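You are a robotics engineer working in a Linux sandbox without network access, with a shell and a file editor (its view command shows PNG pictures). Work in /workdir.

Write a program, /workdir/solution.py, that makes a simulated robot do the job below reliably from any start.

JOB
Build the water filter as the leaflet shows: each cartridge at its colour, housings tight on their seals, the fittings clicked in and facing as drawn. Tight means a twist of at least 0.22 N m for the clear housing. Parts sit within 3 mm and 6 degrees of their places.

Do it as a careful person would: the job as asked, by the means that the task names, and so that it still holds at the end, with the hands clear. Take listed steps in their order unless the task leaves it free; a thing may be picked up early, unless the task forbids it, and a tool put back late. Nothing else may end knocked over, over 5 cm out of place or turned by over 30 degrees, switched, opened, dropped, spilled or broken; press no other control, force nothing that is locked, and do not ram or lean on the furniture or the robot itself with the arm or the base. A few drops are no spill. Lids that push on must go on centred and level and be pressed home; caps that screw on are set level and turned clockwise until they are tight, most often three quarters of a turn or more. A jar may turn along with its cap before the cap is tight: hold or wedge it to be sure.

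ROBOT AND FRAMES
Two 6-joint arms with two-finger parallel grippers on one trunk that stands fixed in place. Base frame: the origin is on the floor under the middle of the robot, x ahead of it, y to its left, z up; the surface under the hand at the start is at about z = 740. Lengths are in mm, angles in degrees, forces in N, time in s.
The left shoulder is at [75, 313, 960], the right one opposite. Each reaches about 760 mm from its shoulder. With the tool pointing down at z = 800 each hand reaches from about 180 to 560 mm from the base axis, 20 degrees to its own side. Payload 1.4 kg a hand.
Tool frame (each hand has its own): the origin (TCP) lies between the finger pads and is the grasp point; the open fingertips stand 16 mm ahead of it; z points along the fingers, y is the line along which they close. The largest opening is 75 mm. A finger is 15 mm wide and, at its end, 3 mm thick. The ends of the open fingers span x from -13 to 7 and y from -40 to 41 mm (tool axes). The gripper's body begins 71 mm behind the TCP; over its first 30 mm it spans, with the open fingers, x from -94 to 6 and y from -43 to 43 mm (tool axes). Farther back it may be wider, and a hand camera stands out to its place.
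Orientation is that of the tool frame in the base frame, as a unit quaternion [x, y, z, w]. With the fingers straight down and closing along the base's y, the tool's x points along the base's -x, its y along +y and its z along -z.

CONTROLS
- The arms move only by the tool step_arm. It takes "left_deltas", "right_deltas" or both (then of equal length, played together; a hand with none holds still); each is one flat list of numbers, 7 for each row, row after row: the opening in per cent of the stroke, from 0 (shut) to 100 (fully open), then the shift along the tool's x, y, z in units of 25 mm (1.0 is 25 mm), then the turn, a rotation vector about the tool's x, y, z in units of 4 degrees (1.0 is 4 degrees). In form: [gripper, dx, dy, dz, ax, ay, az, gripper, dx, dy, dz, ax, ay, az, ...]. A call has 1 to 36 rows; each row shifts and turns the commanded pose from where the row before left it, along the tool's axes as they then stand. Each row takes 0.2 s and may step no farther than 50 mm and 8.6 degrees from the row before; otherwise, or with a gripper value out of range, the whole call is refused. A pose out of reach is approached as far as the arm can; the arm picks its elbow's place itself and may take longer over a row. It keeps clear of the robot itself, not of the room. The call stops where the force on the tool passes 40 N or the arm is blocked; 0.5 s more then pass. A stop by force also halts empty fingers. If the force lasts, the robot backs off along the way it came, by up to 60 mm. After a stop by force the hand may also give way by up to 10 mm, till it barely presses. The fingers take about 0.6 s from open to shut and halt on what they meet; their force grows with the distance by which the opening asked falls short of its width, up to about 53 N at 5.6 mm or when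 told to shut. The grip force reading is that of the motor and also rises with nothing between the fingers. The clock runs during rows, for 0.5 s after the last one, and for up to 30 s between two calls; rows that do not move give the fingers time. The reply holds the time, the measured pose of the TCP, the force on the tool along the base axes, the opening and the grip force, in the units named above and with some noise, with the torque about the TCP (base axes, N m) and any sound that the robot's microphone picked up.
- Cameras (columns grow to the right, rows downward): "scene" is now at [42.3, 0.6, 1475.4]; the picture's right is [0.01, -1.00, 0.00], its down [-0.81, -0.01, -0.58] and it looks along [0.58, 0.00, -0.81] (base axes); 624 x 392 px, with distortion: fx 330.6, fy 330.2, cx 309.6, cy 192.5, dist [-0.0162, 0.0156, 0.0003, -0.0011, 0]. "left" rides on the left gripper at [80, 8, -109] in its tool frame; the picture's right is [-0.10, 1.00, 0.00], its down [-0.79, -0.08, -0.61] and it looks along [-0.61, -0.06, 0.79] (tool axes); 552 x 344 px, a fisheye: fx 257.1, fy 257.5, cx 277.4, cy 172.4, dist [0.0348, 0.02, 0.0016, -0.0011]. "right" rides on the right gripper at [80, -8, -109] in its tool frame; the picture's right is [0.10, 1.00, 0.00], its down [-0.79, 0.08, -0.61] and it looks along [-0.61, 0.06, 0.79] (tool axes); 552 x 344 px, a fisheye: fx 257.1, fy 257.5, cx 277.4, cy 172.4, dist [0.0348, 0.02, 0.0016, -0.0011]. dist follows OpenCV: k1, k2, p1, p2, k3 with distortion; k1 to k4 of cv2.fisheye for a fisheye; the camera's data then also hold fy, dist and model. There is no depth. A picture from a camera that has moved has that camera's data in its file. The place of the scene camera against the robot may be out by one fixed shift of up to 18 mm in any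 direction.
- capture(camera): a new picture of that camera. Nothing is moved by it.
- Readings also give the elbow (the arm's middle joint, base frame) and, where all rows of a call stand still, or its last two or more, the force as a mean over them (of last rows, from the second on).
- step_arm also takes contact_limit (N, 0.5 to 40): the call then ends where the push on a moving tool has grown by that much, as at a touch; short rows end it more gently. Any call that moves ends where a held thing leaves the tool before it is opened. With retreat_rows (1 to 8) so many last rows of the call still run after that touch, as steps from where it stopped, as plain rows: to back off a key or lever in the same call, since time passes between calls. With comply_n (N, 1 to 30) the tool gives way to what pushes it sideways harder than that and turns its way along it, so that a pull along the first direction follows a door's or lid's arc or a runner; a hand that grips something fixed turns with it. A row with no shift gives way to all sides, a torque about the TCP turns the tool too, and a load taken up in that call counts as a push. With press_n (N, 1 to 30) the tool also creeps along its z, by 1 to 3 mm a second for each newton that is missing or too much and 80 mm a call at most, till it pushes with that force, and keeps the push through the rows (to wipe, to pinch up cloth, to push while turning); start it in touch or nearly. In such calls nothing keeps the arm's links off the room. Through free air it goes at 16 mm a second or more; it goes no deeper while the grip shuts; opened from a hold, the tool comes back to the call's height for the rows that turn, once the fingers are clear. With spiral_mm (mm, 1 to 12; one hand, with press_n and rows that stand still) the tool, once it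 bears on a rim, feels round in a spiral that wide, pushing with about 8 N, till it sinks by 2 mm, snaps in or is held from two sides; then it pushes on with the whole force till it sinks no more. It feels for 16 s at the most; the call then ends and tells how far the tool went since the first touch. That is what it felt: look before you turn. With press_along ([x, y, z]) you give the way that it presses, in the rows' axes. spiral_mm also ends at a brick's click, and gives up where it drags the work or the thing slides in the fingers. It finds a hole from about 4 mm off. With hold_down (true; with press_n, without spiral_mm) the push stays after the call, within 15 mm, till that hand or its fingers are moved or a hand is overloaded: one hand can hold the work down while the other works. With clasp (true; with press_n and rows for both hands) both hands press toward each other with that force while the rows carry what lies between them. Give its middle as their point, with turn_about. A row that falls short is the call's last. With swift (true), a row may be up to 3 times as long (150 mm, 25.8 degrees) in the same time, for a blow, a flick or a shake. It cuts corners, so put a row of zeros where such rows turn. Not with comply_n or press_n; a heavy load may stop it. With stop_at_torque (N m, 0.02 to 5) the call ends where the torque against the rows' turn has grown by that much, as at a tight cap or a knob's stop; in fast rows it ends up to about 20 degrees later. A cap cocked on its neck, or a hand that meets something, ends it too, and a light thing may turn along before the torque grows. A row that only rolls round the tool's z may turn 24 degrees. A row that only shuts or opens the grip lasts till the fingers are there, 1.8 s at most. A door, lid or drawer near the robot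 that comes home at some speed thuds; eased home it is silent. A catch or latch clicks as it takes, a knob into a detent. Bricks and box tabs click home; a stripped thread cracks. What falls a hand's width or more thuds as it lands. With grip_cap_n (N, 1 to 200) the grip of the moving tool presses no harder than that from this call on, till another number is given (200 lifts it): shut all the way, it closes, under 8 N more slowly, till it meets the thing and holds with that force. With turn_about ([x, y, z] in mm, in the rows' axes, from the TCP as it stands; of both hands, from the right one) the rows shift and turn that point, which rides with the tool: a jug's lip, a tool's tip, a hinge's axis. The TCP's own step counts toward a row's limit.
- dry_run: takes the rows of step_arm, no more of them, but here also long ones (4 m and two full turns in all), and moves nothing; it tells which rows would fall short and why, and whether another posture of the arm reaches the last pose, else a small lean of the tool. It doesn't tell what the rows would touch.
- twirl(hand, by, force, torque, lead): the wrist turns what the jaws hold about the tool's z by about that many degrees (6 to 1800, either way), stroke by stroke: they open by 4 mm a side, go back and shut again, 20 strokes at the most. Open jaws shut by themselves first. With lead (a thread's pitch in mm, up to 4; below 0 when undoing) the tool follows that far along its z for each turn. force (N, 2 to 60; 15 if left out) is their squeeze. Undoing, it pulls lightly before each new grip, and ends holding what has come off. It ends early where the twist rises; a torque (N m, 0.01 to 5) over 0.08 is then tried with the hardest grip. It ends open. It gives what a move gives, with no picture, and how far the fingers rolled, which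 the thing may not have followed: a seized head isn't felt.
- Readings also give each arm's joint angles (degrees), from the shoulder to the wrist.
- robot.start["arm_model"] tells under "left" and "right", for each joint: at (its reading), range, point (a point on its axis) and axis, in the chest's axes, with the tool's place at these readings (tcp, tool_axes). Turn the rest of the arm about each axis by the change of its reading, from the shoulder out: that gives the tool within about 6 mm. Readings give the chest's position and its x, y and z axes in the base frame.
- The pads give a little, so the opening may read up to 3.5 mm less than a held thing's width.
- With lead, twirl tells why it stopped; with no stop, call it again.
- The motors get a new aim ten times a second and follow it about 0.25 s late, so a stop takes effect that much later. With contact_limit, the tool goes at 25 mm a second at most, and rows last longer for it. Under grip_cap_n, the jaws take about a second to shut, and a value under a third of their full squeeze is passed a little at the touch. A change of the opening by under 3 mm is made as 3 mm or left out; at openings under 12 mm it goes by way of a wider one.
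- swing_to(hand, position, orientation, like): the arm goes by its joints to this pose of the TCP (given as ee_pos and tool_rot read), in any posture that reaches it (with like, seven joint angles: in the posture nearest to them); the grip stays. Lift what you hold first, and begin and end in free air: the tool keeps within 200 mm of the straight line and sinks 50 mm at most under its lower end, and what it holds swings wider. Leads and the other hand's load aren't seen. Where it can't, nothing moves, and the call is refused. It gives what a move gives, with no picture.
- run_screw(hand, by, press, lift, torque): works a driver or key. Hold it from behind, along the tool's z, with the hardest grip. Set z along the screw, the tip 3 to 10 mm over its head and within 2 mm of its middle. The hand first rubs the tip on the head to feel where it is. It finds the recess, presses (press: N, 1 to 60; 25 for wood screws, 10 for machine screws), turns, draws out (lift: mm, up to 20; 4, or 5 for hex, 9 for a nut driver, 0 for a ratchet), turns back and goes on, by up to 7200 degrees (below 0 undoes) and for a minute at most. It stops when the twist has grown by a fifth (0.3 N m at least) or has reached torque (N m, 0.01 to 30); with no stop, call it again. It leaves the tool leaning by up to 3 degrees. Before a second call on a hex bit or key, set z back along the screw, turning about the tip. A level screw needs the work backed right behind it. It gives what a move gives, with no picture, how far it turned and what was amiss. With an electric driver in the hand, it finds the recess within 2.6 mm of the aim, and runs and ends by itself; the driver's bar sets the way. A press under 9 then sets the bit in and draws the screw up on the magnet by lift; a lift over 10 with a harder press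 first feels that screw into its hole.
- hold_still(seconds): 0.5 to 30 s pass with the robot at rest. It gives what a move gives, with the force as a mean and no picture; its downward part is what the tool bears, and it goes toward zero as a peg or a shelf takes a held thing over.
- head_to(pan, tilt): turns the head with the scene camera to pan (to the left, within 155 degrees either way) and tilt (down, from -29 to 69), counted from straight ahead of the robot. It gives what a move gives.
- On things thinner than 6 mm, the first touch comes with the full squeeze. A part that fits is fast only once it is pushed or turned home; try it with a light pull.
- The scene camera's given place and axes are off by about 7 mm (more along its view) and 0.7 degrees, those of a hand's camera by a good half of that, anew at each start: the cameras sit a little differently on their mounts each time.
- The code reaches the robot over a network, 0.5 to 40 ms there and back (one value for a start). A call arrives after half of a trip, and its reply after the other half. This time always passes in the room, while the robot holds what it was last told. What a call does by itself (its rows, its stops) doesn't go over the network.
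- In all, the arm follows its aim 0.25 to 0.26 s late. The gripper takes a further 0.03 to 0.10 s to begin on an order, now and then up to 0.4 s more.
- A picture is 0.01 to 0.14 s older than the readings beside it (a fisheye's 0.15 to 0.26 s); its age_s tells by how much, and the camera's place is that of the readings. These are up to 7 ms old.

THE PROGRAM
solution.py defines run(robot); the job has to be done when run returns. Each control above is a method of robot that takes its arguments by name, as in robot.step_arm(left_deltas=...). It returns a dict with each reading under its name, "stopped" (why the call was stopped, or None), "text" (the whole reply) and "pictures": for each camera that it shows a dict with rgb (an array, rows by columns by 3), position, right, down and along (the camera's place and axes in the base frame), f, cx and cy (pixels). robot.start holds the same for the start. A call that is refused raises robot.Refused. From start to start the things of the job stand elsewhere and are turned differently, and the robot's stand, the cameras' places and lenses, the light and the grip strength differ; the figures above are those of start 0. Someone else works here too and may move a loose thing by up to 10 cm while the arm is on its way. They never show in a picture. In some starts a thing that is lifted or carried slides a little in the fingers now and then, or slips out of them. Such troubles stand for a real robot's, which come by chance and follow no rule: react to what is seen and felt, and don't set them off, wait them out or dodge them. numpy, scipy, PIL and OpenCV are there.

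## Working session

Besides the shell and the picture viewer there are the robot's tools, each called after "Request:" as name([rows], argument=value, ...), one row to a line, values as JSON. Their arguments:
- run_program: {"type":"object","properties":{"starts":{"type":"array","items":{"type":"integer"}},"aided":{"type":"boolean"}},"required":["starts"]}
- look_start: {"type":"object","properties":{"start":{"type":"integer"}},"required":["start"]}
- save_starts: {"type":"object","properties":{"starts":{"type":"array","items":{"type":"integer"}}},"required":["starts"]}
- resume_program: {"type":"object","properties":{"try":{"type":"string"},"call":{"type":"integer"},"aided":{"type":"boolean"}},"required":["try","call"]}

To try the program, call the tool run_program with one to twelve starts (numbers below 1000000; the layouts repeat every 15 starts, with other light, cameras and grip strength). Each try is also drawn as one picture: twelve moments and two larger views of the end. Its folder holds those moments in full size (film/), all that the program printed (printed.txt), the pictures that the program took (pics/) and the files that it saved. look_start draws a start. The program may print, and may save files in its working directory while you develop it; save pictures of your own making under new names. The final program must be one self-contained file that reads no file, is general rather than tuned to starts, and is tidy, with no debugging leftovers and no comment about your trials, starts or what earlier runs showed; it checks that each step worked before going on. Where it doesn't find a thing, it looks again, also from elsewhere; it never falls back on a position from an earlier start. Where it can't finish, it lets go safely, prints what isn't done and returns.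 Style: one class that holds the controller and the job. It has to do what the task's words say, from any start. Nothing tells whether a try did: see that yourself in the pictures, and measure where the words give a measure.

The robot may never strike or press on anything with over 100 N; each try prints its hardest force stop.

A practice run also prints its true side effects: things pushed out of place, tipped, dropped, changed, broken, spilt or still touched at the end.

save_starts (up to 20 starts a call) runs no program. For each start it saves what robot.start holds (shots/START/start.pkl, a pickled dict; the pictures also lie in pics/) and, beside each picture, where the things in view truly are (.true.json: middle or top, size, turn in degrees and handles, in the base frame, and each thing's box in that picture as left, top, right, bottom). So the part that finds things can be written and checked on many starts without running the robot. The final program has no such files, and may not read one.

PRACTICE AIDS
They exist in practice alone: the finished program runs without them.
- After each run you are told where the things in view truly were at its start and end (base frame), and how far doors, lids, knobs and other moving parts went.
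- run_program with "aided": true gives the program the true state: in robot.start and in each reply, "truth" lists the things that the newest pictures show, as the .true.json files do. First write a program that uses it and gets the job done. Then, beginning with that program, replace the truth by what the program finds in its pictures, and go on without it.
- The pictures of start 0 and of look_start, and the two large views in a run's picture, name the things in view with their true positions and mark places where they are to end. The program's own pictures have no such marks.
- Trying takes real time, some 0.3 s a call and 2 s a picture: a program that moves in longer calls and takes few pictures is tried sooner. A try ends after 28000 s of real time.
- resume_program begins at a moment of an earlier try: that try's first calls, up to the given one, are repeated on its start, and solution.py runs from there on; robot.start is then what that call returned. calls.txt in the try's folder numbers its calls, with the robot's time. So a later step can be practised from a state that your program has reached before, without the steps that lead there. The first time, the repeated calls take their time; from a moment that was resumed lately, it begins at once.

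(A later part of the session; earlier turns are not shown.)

View /workdir/tmp/m.png

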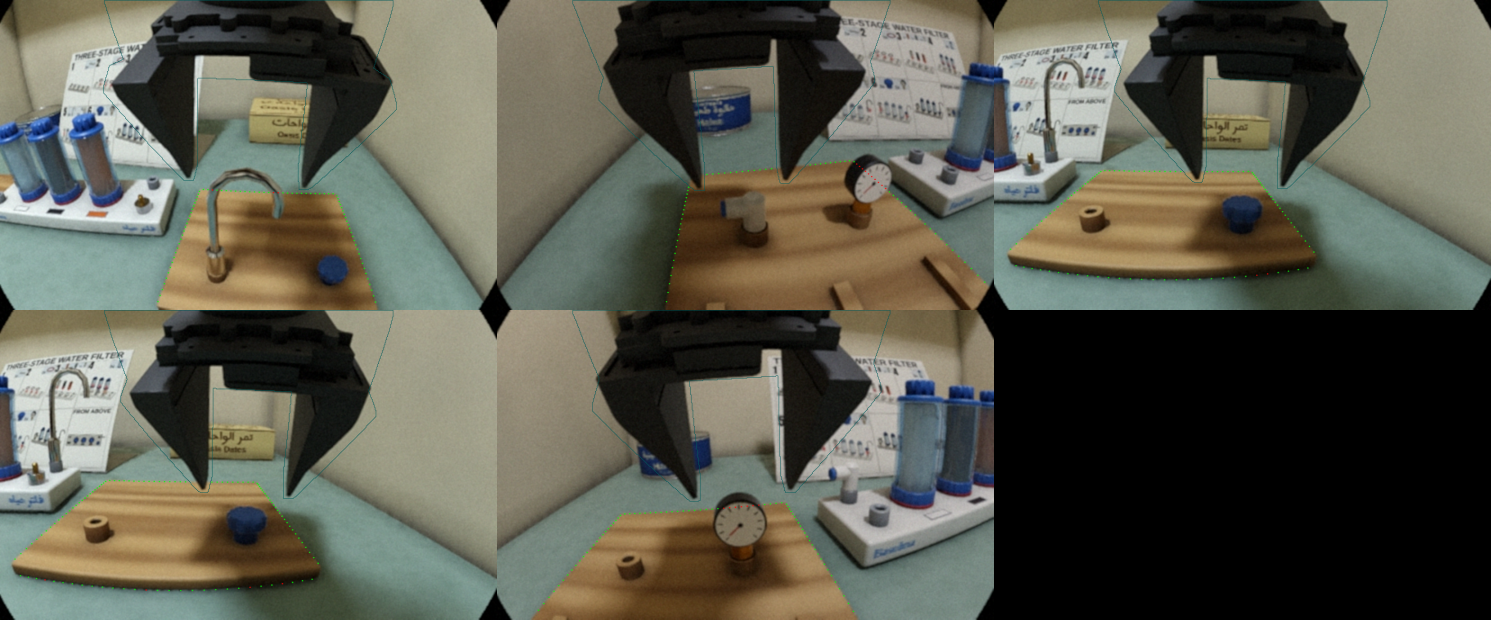

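```bash
cd /workdir; ls; cat build.sh; wc -l src/*; cat src/a_geo.py src/b_shape.py src/c_parts.py
```

```text
__pycache__
ba.py
build.sh
bund.py
dbg.py
dev2.py
devb.py
devlib.py
fb.py
geo.py
kin.py
mdl.py
mont.py
off.py
pics
plot.py
runs
shots
solution.py
src
start0
t1.py
t10.py
t11.py
t12.py
t13.py
t14.py
t15.py
t16.py
t17.py
t2.py
t20.py
t21.py
t22.py
t23.py
t24.py
t25.py
t26.py
t27.py
t28.py
t29.py
t3.py
t30.py
t31.py
t32.py
t4.py
t5.py
t6.py
t7.py
t8.py
t9.py
tmp
vis.py
#!/bin/bash
cd /workdir; cat src/[a-z]_*.py > fb.py
   86 src/a_geo.py
  100 src/b_shape.py
   93 src/c_parts.py
  156 src/d_vision.py
  172 src/e_arm.py
  270 src/m_class.py
  293 src/n_job.py
 1170 total
"""Builds the three-stage water filter with two arms, guided by the cameras.

Lengths are in mm, angles in degrees, forces in N and torques in N m. Poses are
4 x 4 matrices. Things are found by fitting models of their outlines to the
edges in a picture; the arms are calibrated against the filter base.
"""
from itertools import product
from types import SimpleNamespace as Record

import cv2
import numpy as np
from scipy import ndimage
from scipy.optimize import least_squares
from scipy.spatial.transform import Rotation

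# ---------------------------------------------------------------- geometry

UP = np.array([0.0, 0.0, 1.0])


def unit(v):
    v = np.asarray(v, float)
    return v / (np.linalg.norm(v, axis=-1, keepdims=True) + 1e-12)


def pose(at=(0, 0, 0), turn=(0, 0, 0)):
    """The pose with this place and this rotation vector."""
    T = np.eye(4)
    T[:3, :3] = cv2.Rodrigues(np.radians(np.asarray(turn, float)))[0]
    T[:3, 3] = at
    return T


def upright(x, y, z, yaw=0.0):
    return pose((x, y, z), (0, 0, yaw))


def inverse(T):
    return np.linalg.inv(T)


def carry(T, points):
    return np.asarray(points, float) @ T[:3, :3].T + T[:3, 3]


def nudge(T, step):
    """T shifted by step[:3] and turned about its own origin by step[3:], in the outer axes."""
    out = pose(turn=step[3:]) @ T
    out[:3, 3] = T[:3, 3] + step[:3]
    return out


def shifted(T, by):
    return nudge(T, np.r_[by, 0, 0, 0])


def gap(A, B):
    """The step for which nudge(A, step) is B."""
    turn = Rotation.from_matrix(B[:3, :3] @ A[:3, :3].T).as_rotvec()
    return np.r_[B[:3, 3] - A[:3, 3], np.degrees(turn)]


def heading(v):
    return np.degrees(np.arctan2(v[1], v[0]))


def wrap(angle, period=360.0):
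    return (angle + period / 2) % period - period / 2


def tilt(T):
    return np.degrees(np.arccos(np.clip(T[2, 2], -1, 1)))


def tool_at(at, yaw=0.0, pitch=0.0, lean=0.0):
    """A tool pose: fingers down, raised by pitch towards yaw, and leant about that direction."""
    return (upright(*at, yaw) @ pose(turn=(lean, 0, 0)) @ pose(turn=(0, -pitch, 0))
            @ np.diag([-1.0, 1.0, -1.0, 1.0]))


def between(A, B, step=25.0, turn=5.0):
    """Evenly spaced poses from just after A up to B."""
    d = gap(A, B)
    n = int(max(1, np.ceil(np.linalg.norm(d[:3]) / step), np.ceil(np.linalg.norm(d[3:]) / turn)))
    return [nudge(A, d * i / n) for i in range(1, n + 1)]


# ---------------------------------------------------------------- outline models
#
# A model is a table with one row for each bit of outline: a point, its tangent, the
# direction in which the edge faces, the radius by which it is rounded, how nearly the
# outline's normal must agree with that direction to be seen, and a colour cue. A cue
# weighs the step of log(r, g, b) from the outside to the inside; "any" takes its size.

CUES = {"any": (0, 0, 0), "bright": (.33, .33, .33), "dark": (-.33, -.33, -.33),
        "blue": (-.6, 0, .6), "orange": (.6, 0, -.6), "red": (1, -1.4, .4),
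        "ungreen": (1.3, -1.5, .2)}
CUE_WEIGHTS = np.array(list(CUES.values()), np.float32)


def bits(points, tangent, facing, radius, limit, cue, both_ways=True):
    n = len(points)
    rows = np.c_[points, np.broadcast_to(unit(tangent), (n, 3)), np.broadcast_to(unit(facing), (n, 3)),
                 np.tile([radius, limit, list(CUES).index(cue)], (n, 1))]
    if not both_ways:
        return rows
    back = rows.copy()
    back[:, 3:6] *= -1
    return np.r_[rows, back]


def spaced(a, b, n):
    return np.asarray(a, float) + np.outer((np.arange(n) + .5) / n, np.subtract(b, a))


def spokes(n):
    a = (np.arange(n) + .5) * 2 * np.pi / n
    return np.c_[np.cos(a), np.sin(a), 0 * a]


def rim(z, r, side, cue, n=36, fillet=0.0):
    """The upper (side 1) or lower (side -1) rim of a cylinder, where it is an outline."""
    d = spokes(n)
    return bits((r - fillet) * d + (z - side * fillet) * UP, np.cross(UP, d), d + side * UP, fillet, .72, cue)


def ring(z, r, cue, n=24, facing=0):
    """A circle drawn on a face; with facing 1 or -1, only its half nearer to that side of the view."""
    d = spokes(n)
    return bits(r * d + z * UP, np.cross(UP, d), d + .6 * facing * UP, 0, .55 if facing else -2, cue, False)


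def tube(a, b, r, cue, n):
    return bits(spaced(a, b, n), np.subtract(b, a), UP, r, -2, cue)


def wall(z0, z1, r, cue, n):
    return tube(z0 * UP, z1 * UP, r, cue, n)


def cylinder(z0, z1, r, cue, n=36, fillet=0.0):
    sides = max(1, int(round((z1 - z0) * n / (2 * np.pi * r) / 1.5)))
    return np.r_[rim(z1, r, 1, cue, n, fillet), rim(z0, r, -1, cue, n), wall(z0 + 1, z1 - 1 - fillet, r, cue, sides)]


def hoop(z, outer, inner, thickness, cue, n=40):
    """A flat ring with rounded edges."""
    d, r = spokes(n), thickness / 2
    return np.concatenate([bits(radius * d + z * UP, np.cross(UP, d), side * d, r, 0, cue)
                           for radius, side in ((outer - r, 1), (inner + r, -1))])


def bend(z, r, tube_radius, cue, n):
    """A half circle of tube that rises from the z axis and comes down at x = 2 r."""
    a = np.radians(np.linspace(175, 5, n))
    d = np.c_[np.cos(a), 0 * a, np.sin(a)]
    return bits((r, 0, z) + r * d, np.cross((0, 1, 0), d), UP, tube_radius, -2, cue)


def sides_of(a, b, z):
    corners = np.array([[-a, -b, z], [a, -b, z], [a, b, z], [-a, b, z]], float)
    return zip(corners, np.roll(corners, -1, 0))


def patch(z, a, b, cue):
    return np.concatenate([bits(spaced(p, q, int(np.linalg.norm(q - p) / 4)), q - p, UP, 0, -2, cue, False)
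                           for p, q in sides_of(a, b, z)])


def slab(z, a, b, side, fillet, cue):
    return np.concatenate([bits(spaced(p, q, int(np.linalg.norm(q - p) / 8)), q - p,
                                np.cross(unit(q - p), UP) + side * UP, fillet, .72, cue)
                           for p, q in sides_of(a - fillet, b - fillet, z - side * fillet)])


def put(T, *models):
    """The models joined and moved by T."""
    rows = np.concatenate(models)
    return np.c_[carry(T, rows[:, :3]), rows[:, 3:6] @ T[:3, :3].T, rows[:, 6:9] @ T[:3, :3].T, rows[:, 9:]]


def stand(T, solids):
    """Upright cylinders (x, y, z0, z1, r) of a thing, with the thing at T."""
    ends = [carry(T, [(x, y, z0), (x, y, z1)]) for x, y, z0, z1, _ in solids]
    return [(*end[:, :2].mean(0), *np.sort(end[:, 2]), solid[4]) for end, solid in zip(ends, solids)]


# ---------------------------------------------------------------- the kit
#
# A part's frame has its origin in the middle of its lower end and z along its axis. Like
# the base's, its x points to the right and its y to the back when it faces as drawn.

TABLE = 740.0
DECK, NECK_TOP, SOCKET_TOP = 32.0, 46.0, 46.6
NECKS = (-85.0, 0.0, 85.0)
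SOCKETS = {"elbow": (-160, 30), "gauge": (-160, -28), "spout": (160, 30), "wheel": (160, -28)}

BASE = np.concatenate([
    slab(DECK, 190.2, 55, 1, 4.2, "ungreen"), slab(3.8, 190.2, 55, -1, 4.2, "ungreen"),
    put(pose((0, -42.5, 0)), patch(DECK, 17.7, 5.9, "dark")),
    put(pose((85, -42.5, 0)), patch(DECK, 17.8, 6.3, "orange")),
    *(put(pose((x, 0, 0)), cylinder(NECK_TOP, 60, 6.1, "blue", 15, 3.7), ring(44.3, 22, "bright", 27, -1))
      for x in NECKS),
    *(put(pose((*SOCKETS[name], 0)), rim(DECK, 10.1, -1, "dark", 21), wall(33, 44, 10.1, "dark", 4),
          ring(SOCKET_TOP, 4.8, "dark", 12)) for name in ("elbow", "gauge", "spout")),
    put(pose((*SOCKETS["wheel"], 0)), wall(49, 55, 3.8, "orange", 3), ring(45.5, 11.4, "dark", 23, -1))])

BASE_SOLIDS = [*((x, 0, DECK, top, r) for x in NECKS for top, r in ((NECK_TOP, 22), (60, 6))),
               *((x, y, DECK, SOCKET_TOP, 10) for x, y in SOCKETS.values()), (*SOCKETS["wheel"], DECK, 57, 4)]

FIXTURES = {"base": BASE, **{hand: np.r_[slab(12, 120, depth, 1, 2, "orange"), slab(0, 120, depth, -1, 2, "orange")]
                             for hand, depth in (("left", 135), ("right", 110))}}
CALIBRATION_VIEWS = (  # the thing (None: the hand's board), x on it, distance, yaw, pitch and lean for the left hand
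    ("base", -20, 330, -20, 15, 0), ("base", -70, 230, 0, 15, 0), ("base", -30, 230, -45, 25, 0),
    ("base", 60, 230, -45, 40, 0), ("base", 30, 240, -20, 35, 0), ("base", 0, 260, -20, 25, -15),
    ("base", 0, 260, -30, 20, 20), ("base", 0, 330, -10, 40, 0),
    (None, 0, 360, 30, 25, 0), (None, 0, 380, 0, 30, 0), (None, 0, 360, -35, 20, 0), (None, 0, 370, 0, 10, 0))


def cartridge(cue, radius):
    model = np.r_[rim(100, radius, 1, cue, fillet=1.5), rim(0, radius, -1, cue, fillet=2), wall(3, 97, radius, cue, 20)]
    return dict(model=model, hand="left", rest=12, grip=(0, 0, 78), squeeze=25, width=37, gape=62, entry=14, hop=4,
                pitches=(40, 45, 35, 50, 55), solids=[(0, 0, 0, 100, 19)])


# For each kind of part: its outline, the hand that takes it and its height at rest over the table;
# the point to grip, how far the pads' middle stays short of it, the width there, the opening
# beforehand and the force; the hand's pitches and leans in the order of preference; the height
# over its seat at which it begins to go on, and the step for feeling about there; its bulk.
ACROSS, FRONT = pose(turn=(0, -90, 0)), pose(turn=(90, 0, 0))
USUAL = dict(round=True, clicks=False, droop=0, depth=3, squeeze=200, entry=12.6, hop=2, weight=0)
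KINDS = {name: Record(**{**USUAL, "name": name, **facts}) for name, facts in {
    "seal": dict(
        model=hoop(2, 27.9, 22.7, 4, "red"), hand="left", rest=20, grip=(0, 0, 2), depth=10.5, width=56, gape=72,
        squeeze=6, pitches=(30, 20, 40, 50), entry=14, solids=[(0, 0, 0, 4, 28)]),
    "white cartridge": cartridge("any", 19),
    "black cartridge": cartridge("dark", 18.6),
    "orange cartridge": cartridge("red", 18.8),
    "housing": dict(
        model=np.r_[rim(0, 27.2, -1, "blue", 48), wall(2, 9, 27.2, "blue", 3), wall(16, 105, 26, "any", 16),
                    ring(110.7, 26.4, "blue", 48, -1), rim(114, 26.4, 1, "blue", 48), rim(132, 16.4, 1, "blue", 30), ring(132.8, 16, "any", 30, -1),
                    wall(119, 131, 16.4, "blue", 4)],
        hand="right", rest=12, grip=(0, 0, 129), depth=9, width=33, gape=56, pitches=(45, 40, 50, 55, 60),
        entry=104, hop=5, weight=1, solids=[(0, 0, 0, 116, 27.5), (0, 0, 116, 134, 17)]),
    "spout": dict(
        model=np.r_[rim(14, 9.25, -1, "any", 20), wall(16, 42, 9.25, "any", 8), ring(45.4, 9.25, "any", 20, -1),
                    wall(52, 110, 3.9, "any", 16), bend(114.7, 28.6, 3.9, "any", 18),
                    tube((57.2, 0, 104), (57.2, 0, 114), 3.9, "any", 3), put(pose((57.2, 0, 0)), rim(103.7, 3.9, -1, "any", 10))],
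        hand="right", rest=14, grip=(28.6, 0, 110), width=65, gape=75, pitches=(20, 25, 30, 35), round=False, clicks=True, droop=3,
        solids=[(0, 0, 0, 50, 9.5), (0, 0, 50, 125, 4), (12, 0, 122, 144, 9), (29, 0, 135, 148, 10),
                (46, 0, 122, 144, 9), (57, 0, 103, 125, 5)]),
    "elbow": dict(
        model=np.r_[rim(41.5, 9, 1, "blue", 24), wall(16, 40, 9, "any", 8), rim(14.4, 9, -1, "any", 24),
                    put(pose((0, 0, 34.4)) @ ACROSS, wall(11, 21, 8, "any", 4), cylinder(22.9, 26, 6.1, "blue", 16))],
        hand="left", rest=14, grip=(-8.5, 0, 35), width=34, gape=50, pitches=(20, 30, 40), round=False, clicks=True,
        solids=[(0, 0, 0, 44, 9), (-17, 0, 26, 43, 9)]),
    "gauge": dict(
        model=np.r_[wall(15, 22, 8.2, "any", 3),
                    put(pose((0, 0, 46)) @ FRONT, rim(-8.3, 19.4, -1, "dark"), wall(-7, 7, 19.4, "dark", 4),
                        ring(8.7, 18.3, "bright", 36))],
        hand="left", rest=14, grip=(0, 0, 46), width=39, gape=56, pitches=(30, 20, 40), round=False, clicks=True,
        solids=[(0, 0, 0, 66, 10), (-11, 0, 30, 62, 10), (11, 0, 30, 62, 10)]),
    "wheel": dict(
        model=np.r_[rim(3, 11.3, -1, "blue", 24), wall(4, 10, 11.3, "blue", 2), rim(16, 16.3, -1, "blue"),
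                    rim(25, 16.3, 1, "blue"), wall(17, 24, 16.3, "blue", 3)],
        hand="right", rest=12, grip=(0, 0, 19), depth=7, width=33, gape=54, pitches=(20, 30, 40), clicks=True, entry=11,
        solids=[(0, 0, 0, 25, 17)]),
}.items()}

TIGHT_HEIGHT, TIGHT_TORQUE = 36.0, .35
STEPS = [  # the leaflet's steps: what goes where on the base
    *(("seal", (x, 0, DECK)) for x in NECKS[::-1]),
    *((colour + " cartridge", (x, 0, NECK_TOP)) for colour, x in zip(("orange", "black", "white"), NECKS[::-1])),
    *(("housing", (x, 0, 42)) for x in NECKS),
    *((name, (*SOCKETS[name], z)) for name, z in (("spout", 34), ("elbow", 34), ("wheel", 46), ("gauge", 34)))]
HOPS = [(0, 0), (1, 0), (-1, 0), (0, 1), (0, -1), (2, 0), (-2, 0), (1, 1), (-1, -1), (1, -1), (-1, 1), (3, 0), (-3, 0),
        (2, 1), (-2, -1), (2, -1), (-2, 1), (0, 2), (0, -2)]
```

```bash
cd /workdir; cat src/d_vision.py src/e_arm.py
```

```text
# ---------------------------------------------------------------- pictures


def make_view(picture, camera, hidden=None):
    """A picture made ready for fitting; camera is its pose and hidden marks pixels to leave out."""
    rgb = picture["rgb"].astype(np.float32)
    return Record(lens=picture, camera=camera, solids=[], rgb=cv2.GaussianBlur(rgb, (0, 0), .7),
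                  log=np.log(cv2.GaussianBlur(rgb, (0, 0), 1.0) + 12),
                  hidden=np.zeros(rgb.shape[:2], bool) if hidden is None else hidden)


def project(view, points):
    X = (np.asarray(points, float) - view.camera[:3, 3]) @ view.camera[:3, :3]
    lens, d = view.lens, view.lens["dist"]
    if lens["model"] == "fisheye":
        r = np.hypot(X[..., 0], X[..., 1]) + 1e-12
        a = np.arctan2(r, X[..., 2])
        s = a * a
        k = a * (1 + s * (d[0] + s * (d[1] + s * (d[2] + s * d[3])))) / r
        x, y = X[..., 0] * k, X[..., 1] * k
    else:
        depth = np.maximum(X[..., 2], 1.0)
        a, b = X[..., 0] / depth, X[..., 1] / depth
        s = np.minimum(a * a + b * b, 4.0)
        k = 1 + s * (d[0] + s * (d[1] + s * d[4]))
        x = a * k + 2 * d[2] * a * b + d[3] * (s + 2 * a * a)
        y = b * k + 2 * d[3] * a * b + d[2] * (s + 2 * b * b)
    return np.stack([lens["f"] * x + lens["cx"], lens["fy"] * y + lens["cy"]], -1)


def sample(image, pixels):
    flat = pixels.reshape(-1, pixels.shape[-2], 2).astype(np.float32)
    out = cv2.remap(image, flat, None, cv2.INTER_LINEAR, borderMode=cv2.BORDER_REPLICATE)
    return out.reshape(pixels.shape[:-1] + image.shape[2:])


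def in_sight(view, pixels):
    height, width = view.hidden.shape
    u, v = np.round(pixels[..., 0]).astype(int), np.round(pixels[..., 1]).astype(int)
    inside = (u > 4) & (u < width - 5) & (v > 4) & (v < height - 5)
    return inside & ~view.hidden[np.clip(v, 0, height - 1), np.clip(u, 0, width - 1)]


def unblocked(view, points):
    """Which points no upright cylinder (x, y, z0, z1, r) of the view's solids covers."""
    eye = view.camera[:3, 3]
    ray = points - eye
    free = np.ones(len(points), bool)
    fall = np.where(np.abs(ray[:, 2]) < 1e-6, 1e-6, ray[:, 2])
    for x, y, z0, z1, r in view.solids:
        span = np.clip(np.sort([(z0 - eye[2]) / fall, (z1 - eye[2]) / fall], axis=0), 0, 1)
        to_axis = np.array([x, y]) - eye[:2]
        near = np.clip(ray[:, :2] @ to_axis / (np.sum(ray[:, :2] ** 2, 1) + 1e-9), *span)
        free &= (span[1] <= span[0]) | (np.linalg.norm(near[:, None] * ray[:, :2] - to_axis, axis=1) > r)
    return free


def contour(view, model, T):
    """The model's outline points at pose T, their normals and tangents, and which of them show."""
    rows = put(T, model)
    ray, tangent, radius = rows[:, :3] - view.camera[:3, 3], rows[:, 3:6], rows[:, 9:10]
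    across = np.cross(ray, tangent)
    s = np.clip(radius / (np.linalg.norm(across, axis=1, keepdims=True) + 1e-9), 0, .9)
    back = -unit(ray - tangent * np.sum(ray * tangent, 1, keepdims=True))
    normal = unit(across) * np.sqrt(1 - s * s) + back * s
    shows = np.sum(normal * rows[:, 6:9], 1) > rows[:, 10]
    return rows[:, :3] + radius * normal, normal, tangent, shows


def on_picture(view, points, normal, tangent):
    """Pixels of outline points, and the outward directions there."""
    pixels = project(view, points)
    along = unit(project(view, points + .2 * tangent) - pixels)
    out = np.stack([along[..., 1], -along[..., 0]], -1)
    return pixels, out * np.sign(np.sum(out * (project(view, points + .2 * normal) - pixels), -1, keepdims=True))


def contrast(step, cue):
    """How well steps of log colour (points first) agree with the points' cues."""
    shape = (-1,) + (1,) * (step.ndim - 2)
    directed = np.sum(step * CUE_WEIGHTS[cue].reshape(shape + (3,)), -1)
    return np.where(cue.reshape(shape) == 0, .5 * np.linalg.norm(step, axis=-1), directed)


def find_edges(view, pixels, out, cue, reach):
    """Offset along out of the best edge within reach of each pixel, and its weight."""
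    s = np.arange(-reach - 2, reach + 2.01, .5)
    line = pixels[:, None] + out[:, None] * s[:, None]
    side = 1.2 * np.c_[-out[:, 1], out[:, 0]][:, None]
    log, rgb = (sum(sample(image, line + k * side) for k in (-1, 0, 1)) / 3 for image in (view.log, view.rgb))
    s, rows = s[2:-2], np.arange(len(pixels))
    strength = contrast(log[:, :-4] - log[:, 4:], cue)
    merit = np.minimum(strength, .25 + .15 * strength) * np.exp(-.5 * (s / (1.2 * reach)) ** 2)
    k = np.argmax(merit[:, 2:-2], 1) + 2
    colour = unit(rgb[rows, k - 2] - rgb[rows, k + 6 - (k + 6 >= rgb.shape[1]) * 2])
    slope = np.einsum("nkc,nc->nk", rgb[:, :-4] - rgb[:, 4:], colour)
    nearby = np.abs(np.arange(len(s)) - k[:, None]) <= 3
    j = np.clip(np.argmax(np.where(nearby, slope, -1e9), 1), 1, len(s) - 2)
    a, b, c = slope[rows, j - 1], slope[rows, j], slope[rows, j + 1]
    offset = s[j] + .5 * np.clip(.5 * (a - c) / np.minimum(a - 2 * b + c, -1e-6), -1, 1)
    peak = (b >= a) & (b >= c) & (b > 0)
    return offset, peak * np.clip((strength[rows, k] - .035) / .08, 0, 1)


def measure(view, model, T, reach):
    """The visible outline against the picture: offsets, weights and their slopes by nudges of T."""
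    points, normal, tangent, shows = contour(view, model, T)
    pixels, out = on_picture(view, points, normal, tangent)
    rows = np.flatnonzero(shows & in_sight(view, pixels) & unblocked(view, points))
    points, pixels, out = points[rows], pixels[rows], out[rows]
    offset = weight = np.zeros(0)
    if len(rows):
        offset, weight = find_edges(view, pixels, out, model[rows, 11].astype(int), reach)
    G = np.stack([np.sum((project(view, points + .05 * e) - pixels) * out, 1) / .05 for e in np.eye(3)], 1)
    return Record(rows=rows, pixels=pixels, out=out, offset=offset, weight=weight,
                  slopes=np.c_[G, np.radians(np.cross(points - T[:3, 3], G))])


def fit(views, model, T, spread, reaches=(6, 4, 3, 2, 2), expected=None):
    """Refines the pose T. spread tells how far it may be from the expected one (six sigmas or a covariance)."""
    expected = T if expected is None else expected
    spread = np.asarray(spread, float)
    prior = .5 * (np.diag(spread ** -2) if spread.ndim == 1 else np.linalg.inv(spread))
    for reach in reaches:
        seen = [measure(view, model, T, reach) for view in views]
        J, offset, weight = (np.concatenate([getattr(m, k) for m in seen]) for k in ("slopes", "offset", "weight"))
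        step, drawn = np.zeros(6), prior @ gap(T, expected)
        for width in (.7, .6, .4, .3, .3):
            w = weight / (1 + ((offset - J @ step) / (width * reach)) ** 2) ** 2
            information = J.T @ (J * w[:, None])
            step = np.linalg.solve(information + prior, J.T @ (w * offset) + drawn)
        T = nudge(T, step)
    hits = np.sum(weight * np.exp(-.5 * ((offset - J @ step) / .7) ** 2))
    return Record(pose=T, hits=hits, share=hits / max(len(offset), 1), count=len(offset), information=information)


def scan(view, model, poses, span, step, keep=5):
    """The best fitting of all level shifts, up to span, of these poses."""
    ticks = np.arange(-span, span + .1, step)
    grid = np.stack([*np.meshgrid(ticks, ticks), np.zeros((len(ticks),) * 2)], -1).reshape(-1, 3)
    image = cv2.GaussianBlur(view.log, (0, 0), 1.0)
    found = []
    for T in poses:
        points, normal, tangent, shows = contour(view, model, T)
        rows = np.flatnonzero(shows)
        rows = rows[np.linspace(0, len(rows) - 1, min(len(rows), 70)).astype(int)]
        out = on_picture(view, points[rows], normal[rows], tangent[rows])[1][:, None] * 2.0
        pixels = project(view, points[rows, None] + grid)
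        agree = contrast(sample(image, pixels - out) - sample(image, pixels + out), model[rows, 11].astype(int))
        score = np.mean(in_sight(view, pixels) * np.clip(agree / .2, -.5, 1), 0).reshape(len(ticks), -1)
        peaks = np.flatnonzero(score == ndimage.maximum_filter(score, 5))
        found += [(score.flat[i], T, grid[i]) for i in peaks[np.argsort(-score.flat[peaks])[:keep]]]
    found.sort(key=lambda f: -f[0])
    return [shifted(T, by) for _, T, by in found[:keep]]


# ---------------------------------------------------------------- the arms

JOINTS = [0, 1, 3, 4, 5, 6]
STIFFNESS = np.array([1.4, 1.4, 1.4, .175, .175, .175])    # motor torque for a degree of lag
FRICTION = np.array([.2, .8, .45, .5, .42, .25])           # lag of a moving joint
WRIST_LAG = 8.5                                            # with more, the arm counts as blocked
BACKLASH = np.array([-.15, -.06, -.02, -.05, -.06, -.08])
USUAL_ERRORS = np.r_[np.zeros(12), 0, .07, .03, .25, .6, 0, 0, 0, 0, 0, -.9, 0]
ERROR_SPREAD = np.r_[2, 1.5, 1.5, 2.5, 2.5, 2.5, 4, 4, 4, .4, .4, .4,
                     .01, .05, .05, .25, .25, .01, 9, 4, 3, .4, .5, .5]
FINGER_EDGE = np.array([[-41.75, 1.48, -27], [-6.33, -.2, 13.78], [6.51, 0, 14.96],
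                        [6.68, 2.59, 14.72], [6.63, 7.38, -11.88], [6.93, 22.9, -50]])


def make_arm(start, hand):
    model, side = start["arm_model"][hand], 1 if hand == "left" else -1
    chest = np.array(start["chest position"])
    home = pose(model["tcp"] + chest)
    home[:3, :3] = Rotation.from_matrix(np.transpose(model["tool_axes"])).as_matrix()
    camera = pose((80, 8 * side, -109.5))
    camera[:3, :3] = Rotation.from_matrix(np.transpose(
        [[-.0975 * side, .9952, 0], [-.7873, -.0772 * side, -.6117], [-.6088, -.0597 * side, .7911]])).as_matrix()
    zero = np.array(model["at"])[JOINTS]
    arm = Record(name=hand, side=side, zero=zero, limits=np.array(model["range"])[JOINTS], home=home,
                 points=np.array(model["point"])[JOINTS] + chest, axes=unit(np.array(model["axis"])[JOINTS]),
                 camera=camera, joints=zero.copy(), aim=zero.copy(), way=np.zeros(6),
                 opening=75.0, width=75.0, held=None)
    set_errors(arm, USUAL_ERRORS)
    return arm


def chain(arm, joints):
    """The tool's pose and the joints' points and axes."""
    T, points, axes = np.eye(4), np.zeros((6, 3)), np.zeros((6, 3))
    for i in range(6):
        points[i], axes[i] = carry(T, arm.points[i]), T[:3, :3] @ arm.axes[i]
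        turn = pose(turn=arm.axes[i] * (joints[i] - arm.zero[i]))
        turn[:3, 3] = arm.points[i] - turn[:3, :3] @ arm.points[i]
        T = T @ turn
    return T @ arm.home, points, axes


def jacobian(arm, joints):
    """The tool's pose, and its nudge for a degree of each joint."""
    T, points, axes = chain(arm, joints)
    return T, np.c_[np.radians(np.cross(axes, T[:3, 3] - points)), axes].T


def solve(arm, target, joints):
    """Joint angles for a tool pose, found from these on, and by how much they miss it."""
    scale = np.array([1, 1, 1, 3, 3, 3.0])
    for _ in range(40):
        T, J = jacobian(arm, joints)
        error, J = gap(T, target) * scale, J * scale[:, None]
        if np.linalg.norm(error) < .02:
            break
        step = np.linalg.solve(J.T @ J + .01 * np.eye(6), J.T @ error)
        joints = np.clip(joints + step * min(1, 20 / np.abs(step).max()), *arm.limits.T)
    return joints, np.linalg.norm(error)


def weight_torques(arm, joints):
    T, points, axes = chain(arm, joints)
    middles = np.r_[(points[1:4] + points[2:5]) / 2, [points[5], carry(T, (-35, 0, -85))]]
    weights = np.outer([1.3, 1.0, .4, .4, .7], -9.81 * UP)
    return np.array([np.sum(np.cross(middles - points[j], weights)[max(0, j - 1):], 0) @ axes[j] / 1000
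                     for j in range(6)])


def pushing_lag(arm, joints, point, force):
    """The joints' lag with which the tool's point pushes down, leaning ahead where the wrist is too weak."""
    tool, J = jacobian(arm, joints)
    per_newton = np.degrees(lever(tool[:3, :3] @ point) @ J)[:3] / 1000 / STIFFNESS
    down, ahead = -force * per_newton[2], unit(tool[:3, 2] * (1, 1, 0)) @ per_newton
    return down + ahead * max(0, down[3] - WRIST_LAG) / max(-ahead[3], .3)


def misreading(errors, torques, way):
    """True joint angles less the read ones."""
    return errors[:6] + errors[12:18] * torques + BACKLASH * way


def finger_model(width):
    rows = []
    for side in (1, -1):
        edge = FINGER_EDGE * (1, side, 1) + (0, side * width / 2, 0)
        rows += [bits(spaced(a, b, n), (a - b) * side, UP, 0, -2, "dark", False)
                 for a, b, n in zip(edge, edge[1:], (16, 3, 1, 10, 14))]
    return np.concatenate(rows)


def gripper_cover(view, tool, width):
    """The pixels that the camera's own gripper covers."""
    finger = np.r_[FINGER_EDGE, [[7, 29, -58], [7, 20, -70], [-60, 2, -55], [7, 0, -60]]]
    body = np.array(list(product((-70, 7), (-48, 48), (-68, -100))), float)
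    cover = np.zeros(view.hidden.shape, np.uint8)
    for corners in (finger + (0, width / 2, 0), finger * (1, -1, 1) - (0, width / 2, 0), body):
        lines = np.concatenate([spaced(a, b, 8) for a in corners for b in corners])
        hull = cv2.convexHull(project(view, carry(tool, lines)).round().astype(np.int32))
        cv2.fillConvexPoly(cover, hull, 1)
    return cv2.dilate(cover, np.ones((7, 7), np.uint8)) > 0


def gripper_points(width):
    """Points on the surface of the hand, its camera and the wrist, in the tool's frame."""
    corners = [[-6.3, 0, 14], [6.6, 0, 15], [6.6, 2.6, 15], [6.6, 7.4, -12], [7, 23, -50], [7, 29, -58], [-45, 27, -58],
               [-92, 25, -58], [-92, 2, -48], [-60, 2, -40], [-42, 1.5, -27], [-6.3, 3, 14], [-30, 20, -45]]
    finger = np.concatenate([np.linspace(a, b, 4) for a, b in zip(corners, corners[1:])]) + (0, width / 2, 0)
    body = list(product(np.linspace(-94, 6, 6), np.linspace(-43, 43, 5), (-66, -90)))
    wrist = np.concatenate([32 * spokes(8) + (x, 0, z) for x, z in ((-43, -115), (-43, -150), (-43, -195), (-105, -145))])
    camera = np.r_[list(product((65, 100), (-21, 0, 21), (-105, -134))), spaced((-10, 0, -121), (65, 0, -121), 5)]
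    return np.r_[finger, finger * (1, -1, 1), body, wrist, camera]


def set_errors(arm, errors):
    """errors: joint offsets, the camera's seat, extra flex and the arm's mounting, six numbers each."""
    root = pose(arm.points[0])
    mounting = nudge(root, errors[18:]) @ inverse(root)
    arm.errors, arm.seat = errors, nudge(arm.camera, errors[6:12])
    arm.true = Record(zero=arm.zero, limits=arm.limits, home=mounting @ arm.home,
                      points=carry(mounting, arm.points), axes=arm.axes @ mounting[:3, :3].T)


def lever(offset):
    """Turns a nudge of a body about one point into the nudge of a point that far from it."""
    out = np.eye(6)
    out[:3, 3:] = np.radians(np.cross(np.eye(3), offset)).T
    return out


def sighting(arm, camera, found, thing):
    """What the fit of a thing on the table (or, with None, of the fingers) tells about the arm."""
    scatter = lever(found.pose[:3, 3] - camera[:3, 3]) * (np.repeat((.3, .1), 3) if thing else np.repeat((.1, .03), 3))
    noise = .25 * np.linalg.inv(found.information + 1e-4 * np.eye(6)) + scatter @ scatter.T
    return Record(arm=arm, joints=arm.joints, way=arm.way, torques=weight_torques(arm, arm.joints), thing=thing,
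                  seen=inverse(camera) @ found.pose, camera=camera, pose=found.pose, misfit=0.0,
                  whiten=np.linalg.cholesky(np.linalg.inv(noise)).T)


def calibrate(arms, sightings, things):
    """Fits the arms' errors and the things' poses on the table to the sightings."""
    of_arm = {arm.name: 24 * i for i, arm in enumerate(arms)}
    of_thing = {name: 24 * len(arms) + 3 * i for i, name in enumerate(things)}
    size = 24 * len(arms) + 3 * len(things) + 1
    for _ in range(4):
        table = next(iter(things.values()))[2, 3]
        H = np.diag(np.r_[np.tile(ERROR_SPREAD, len(arms)), np.tile((200, 200, 30), len(things)), 1.0] ** -2)
        b = H @ np.r_[np.ravel([USUAL_ERRORS - arm.errors for arm in arms]), np.zeros(3 * len(things)), TABLE - table]
        for s in sightings:
            arm, J, i = s.arm, np.zeros((6, size)), of_arm[s.arm.name]
            tool, thing = np.eye(4), np.eye(4)
            if s.thing:
                tool, by_joint = jacobian(arm.true, s.joints + misreading(arm.errors, s.torques, s.way))
                thing = things[s.thing]
                by_joint = lever(thing[:3, 3] - tool[:3, 3]) @ by_joint
                J[:, i:i + 6], J[:, i + 12:i + 18] = by_joint, by_joint * s.torques
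                J[:, i + 18:i + 24] = lever(thing[:3, 3] - arm.true.points[0])
                J[[0, 1, 5, 2], [*range(of_thing[s.thing], of_thing[s.thing] + 3), -1]] = -1
            camera = tool @ arm.seat
            J[:, i + 6:i + 12] = lever(thing[:3, 3] - camera[:3, 3]) @ np.kron(np.eye(2), tool[:3, :3])
            J, error = s.whiten @ J, s.whiten @ gap(camera @ s.seen, thing)
            s.misfit = np.linalg.norm(error)
            weight = 1 / np.sqrt(1 + (s.misfit / 4) ** 2)
            H, b = H + weight * J.T @ J, b + weight * J.T @ error
        step = np.linalg.solve(H, b)
        for arm in arms:
            set_errors(arm, arm.errors + step[of_arm[arm.name]:][:24])
        for name in things:
            x, y, yaw = step[of_thing[name]:][:3]
            things[name] = nudge(things[name], (x, y, step[-1], 0, 0, yaw))
```

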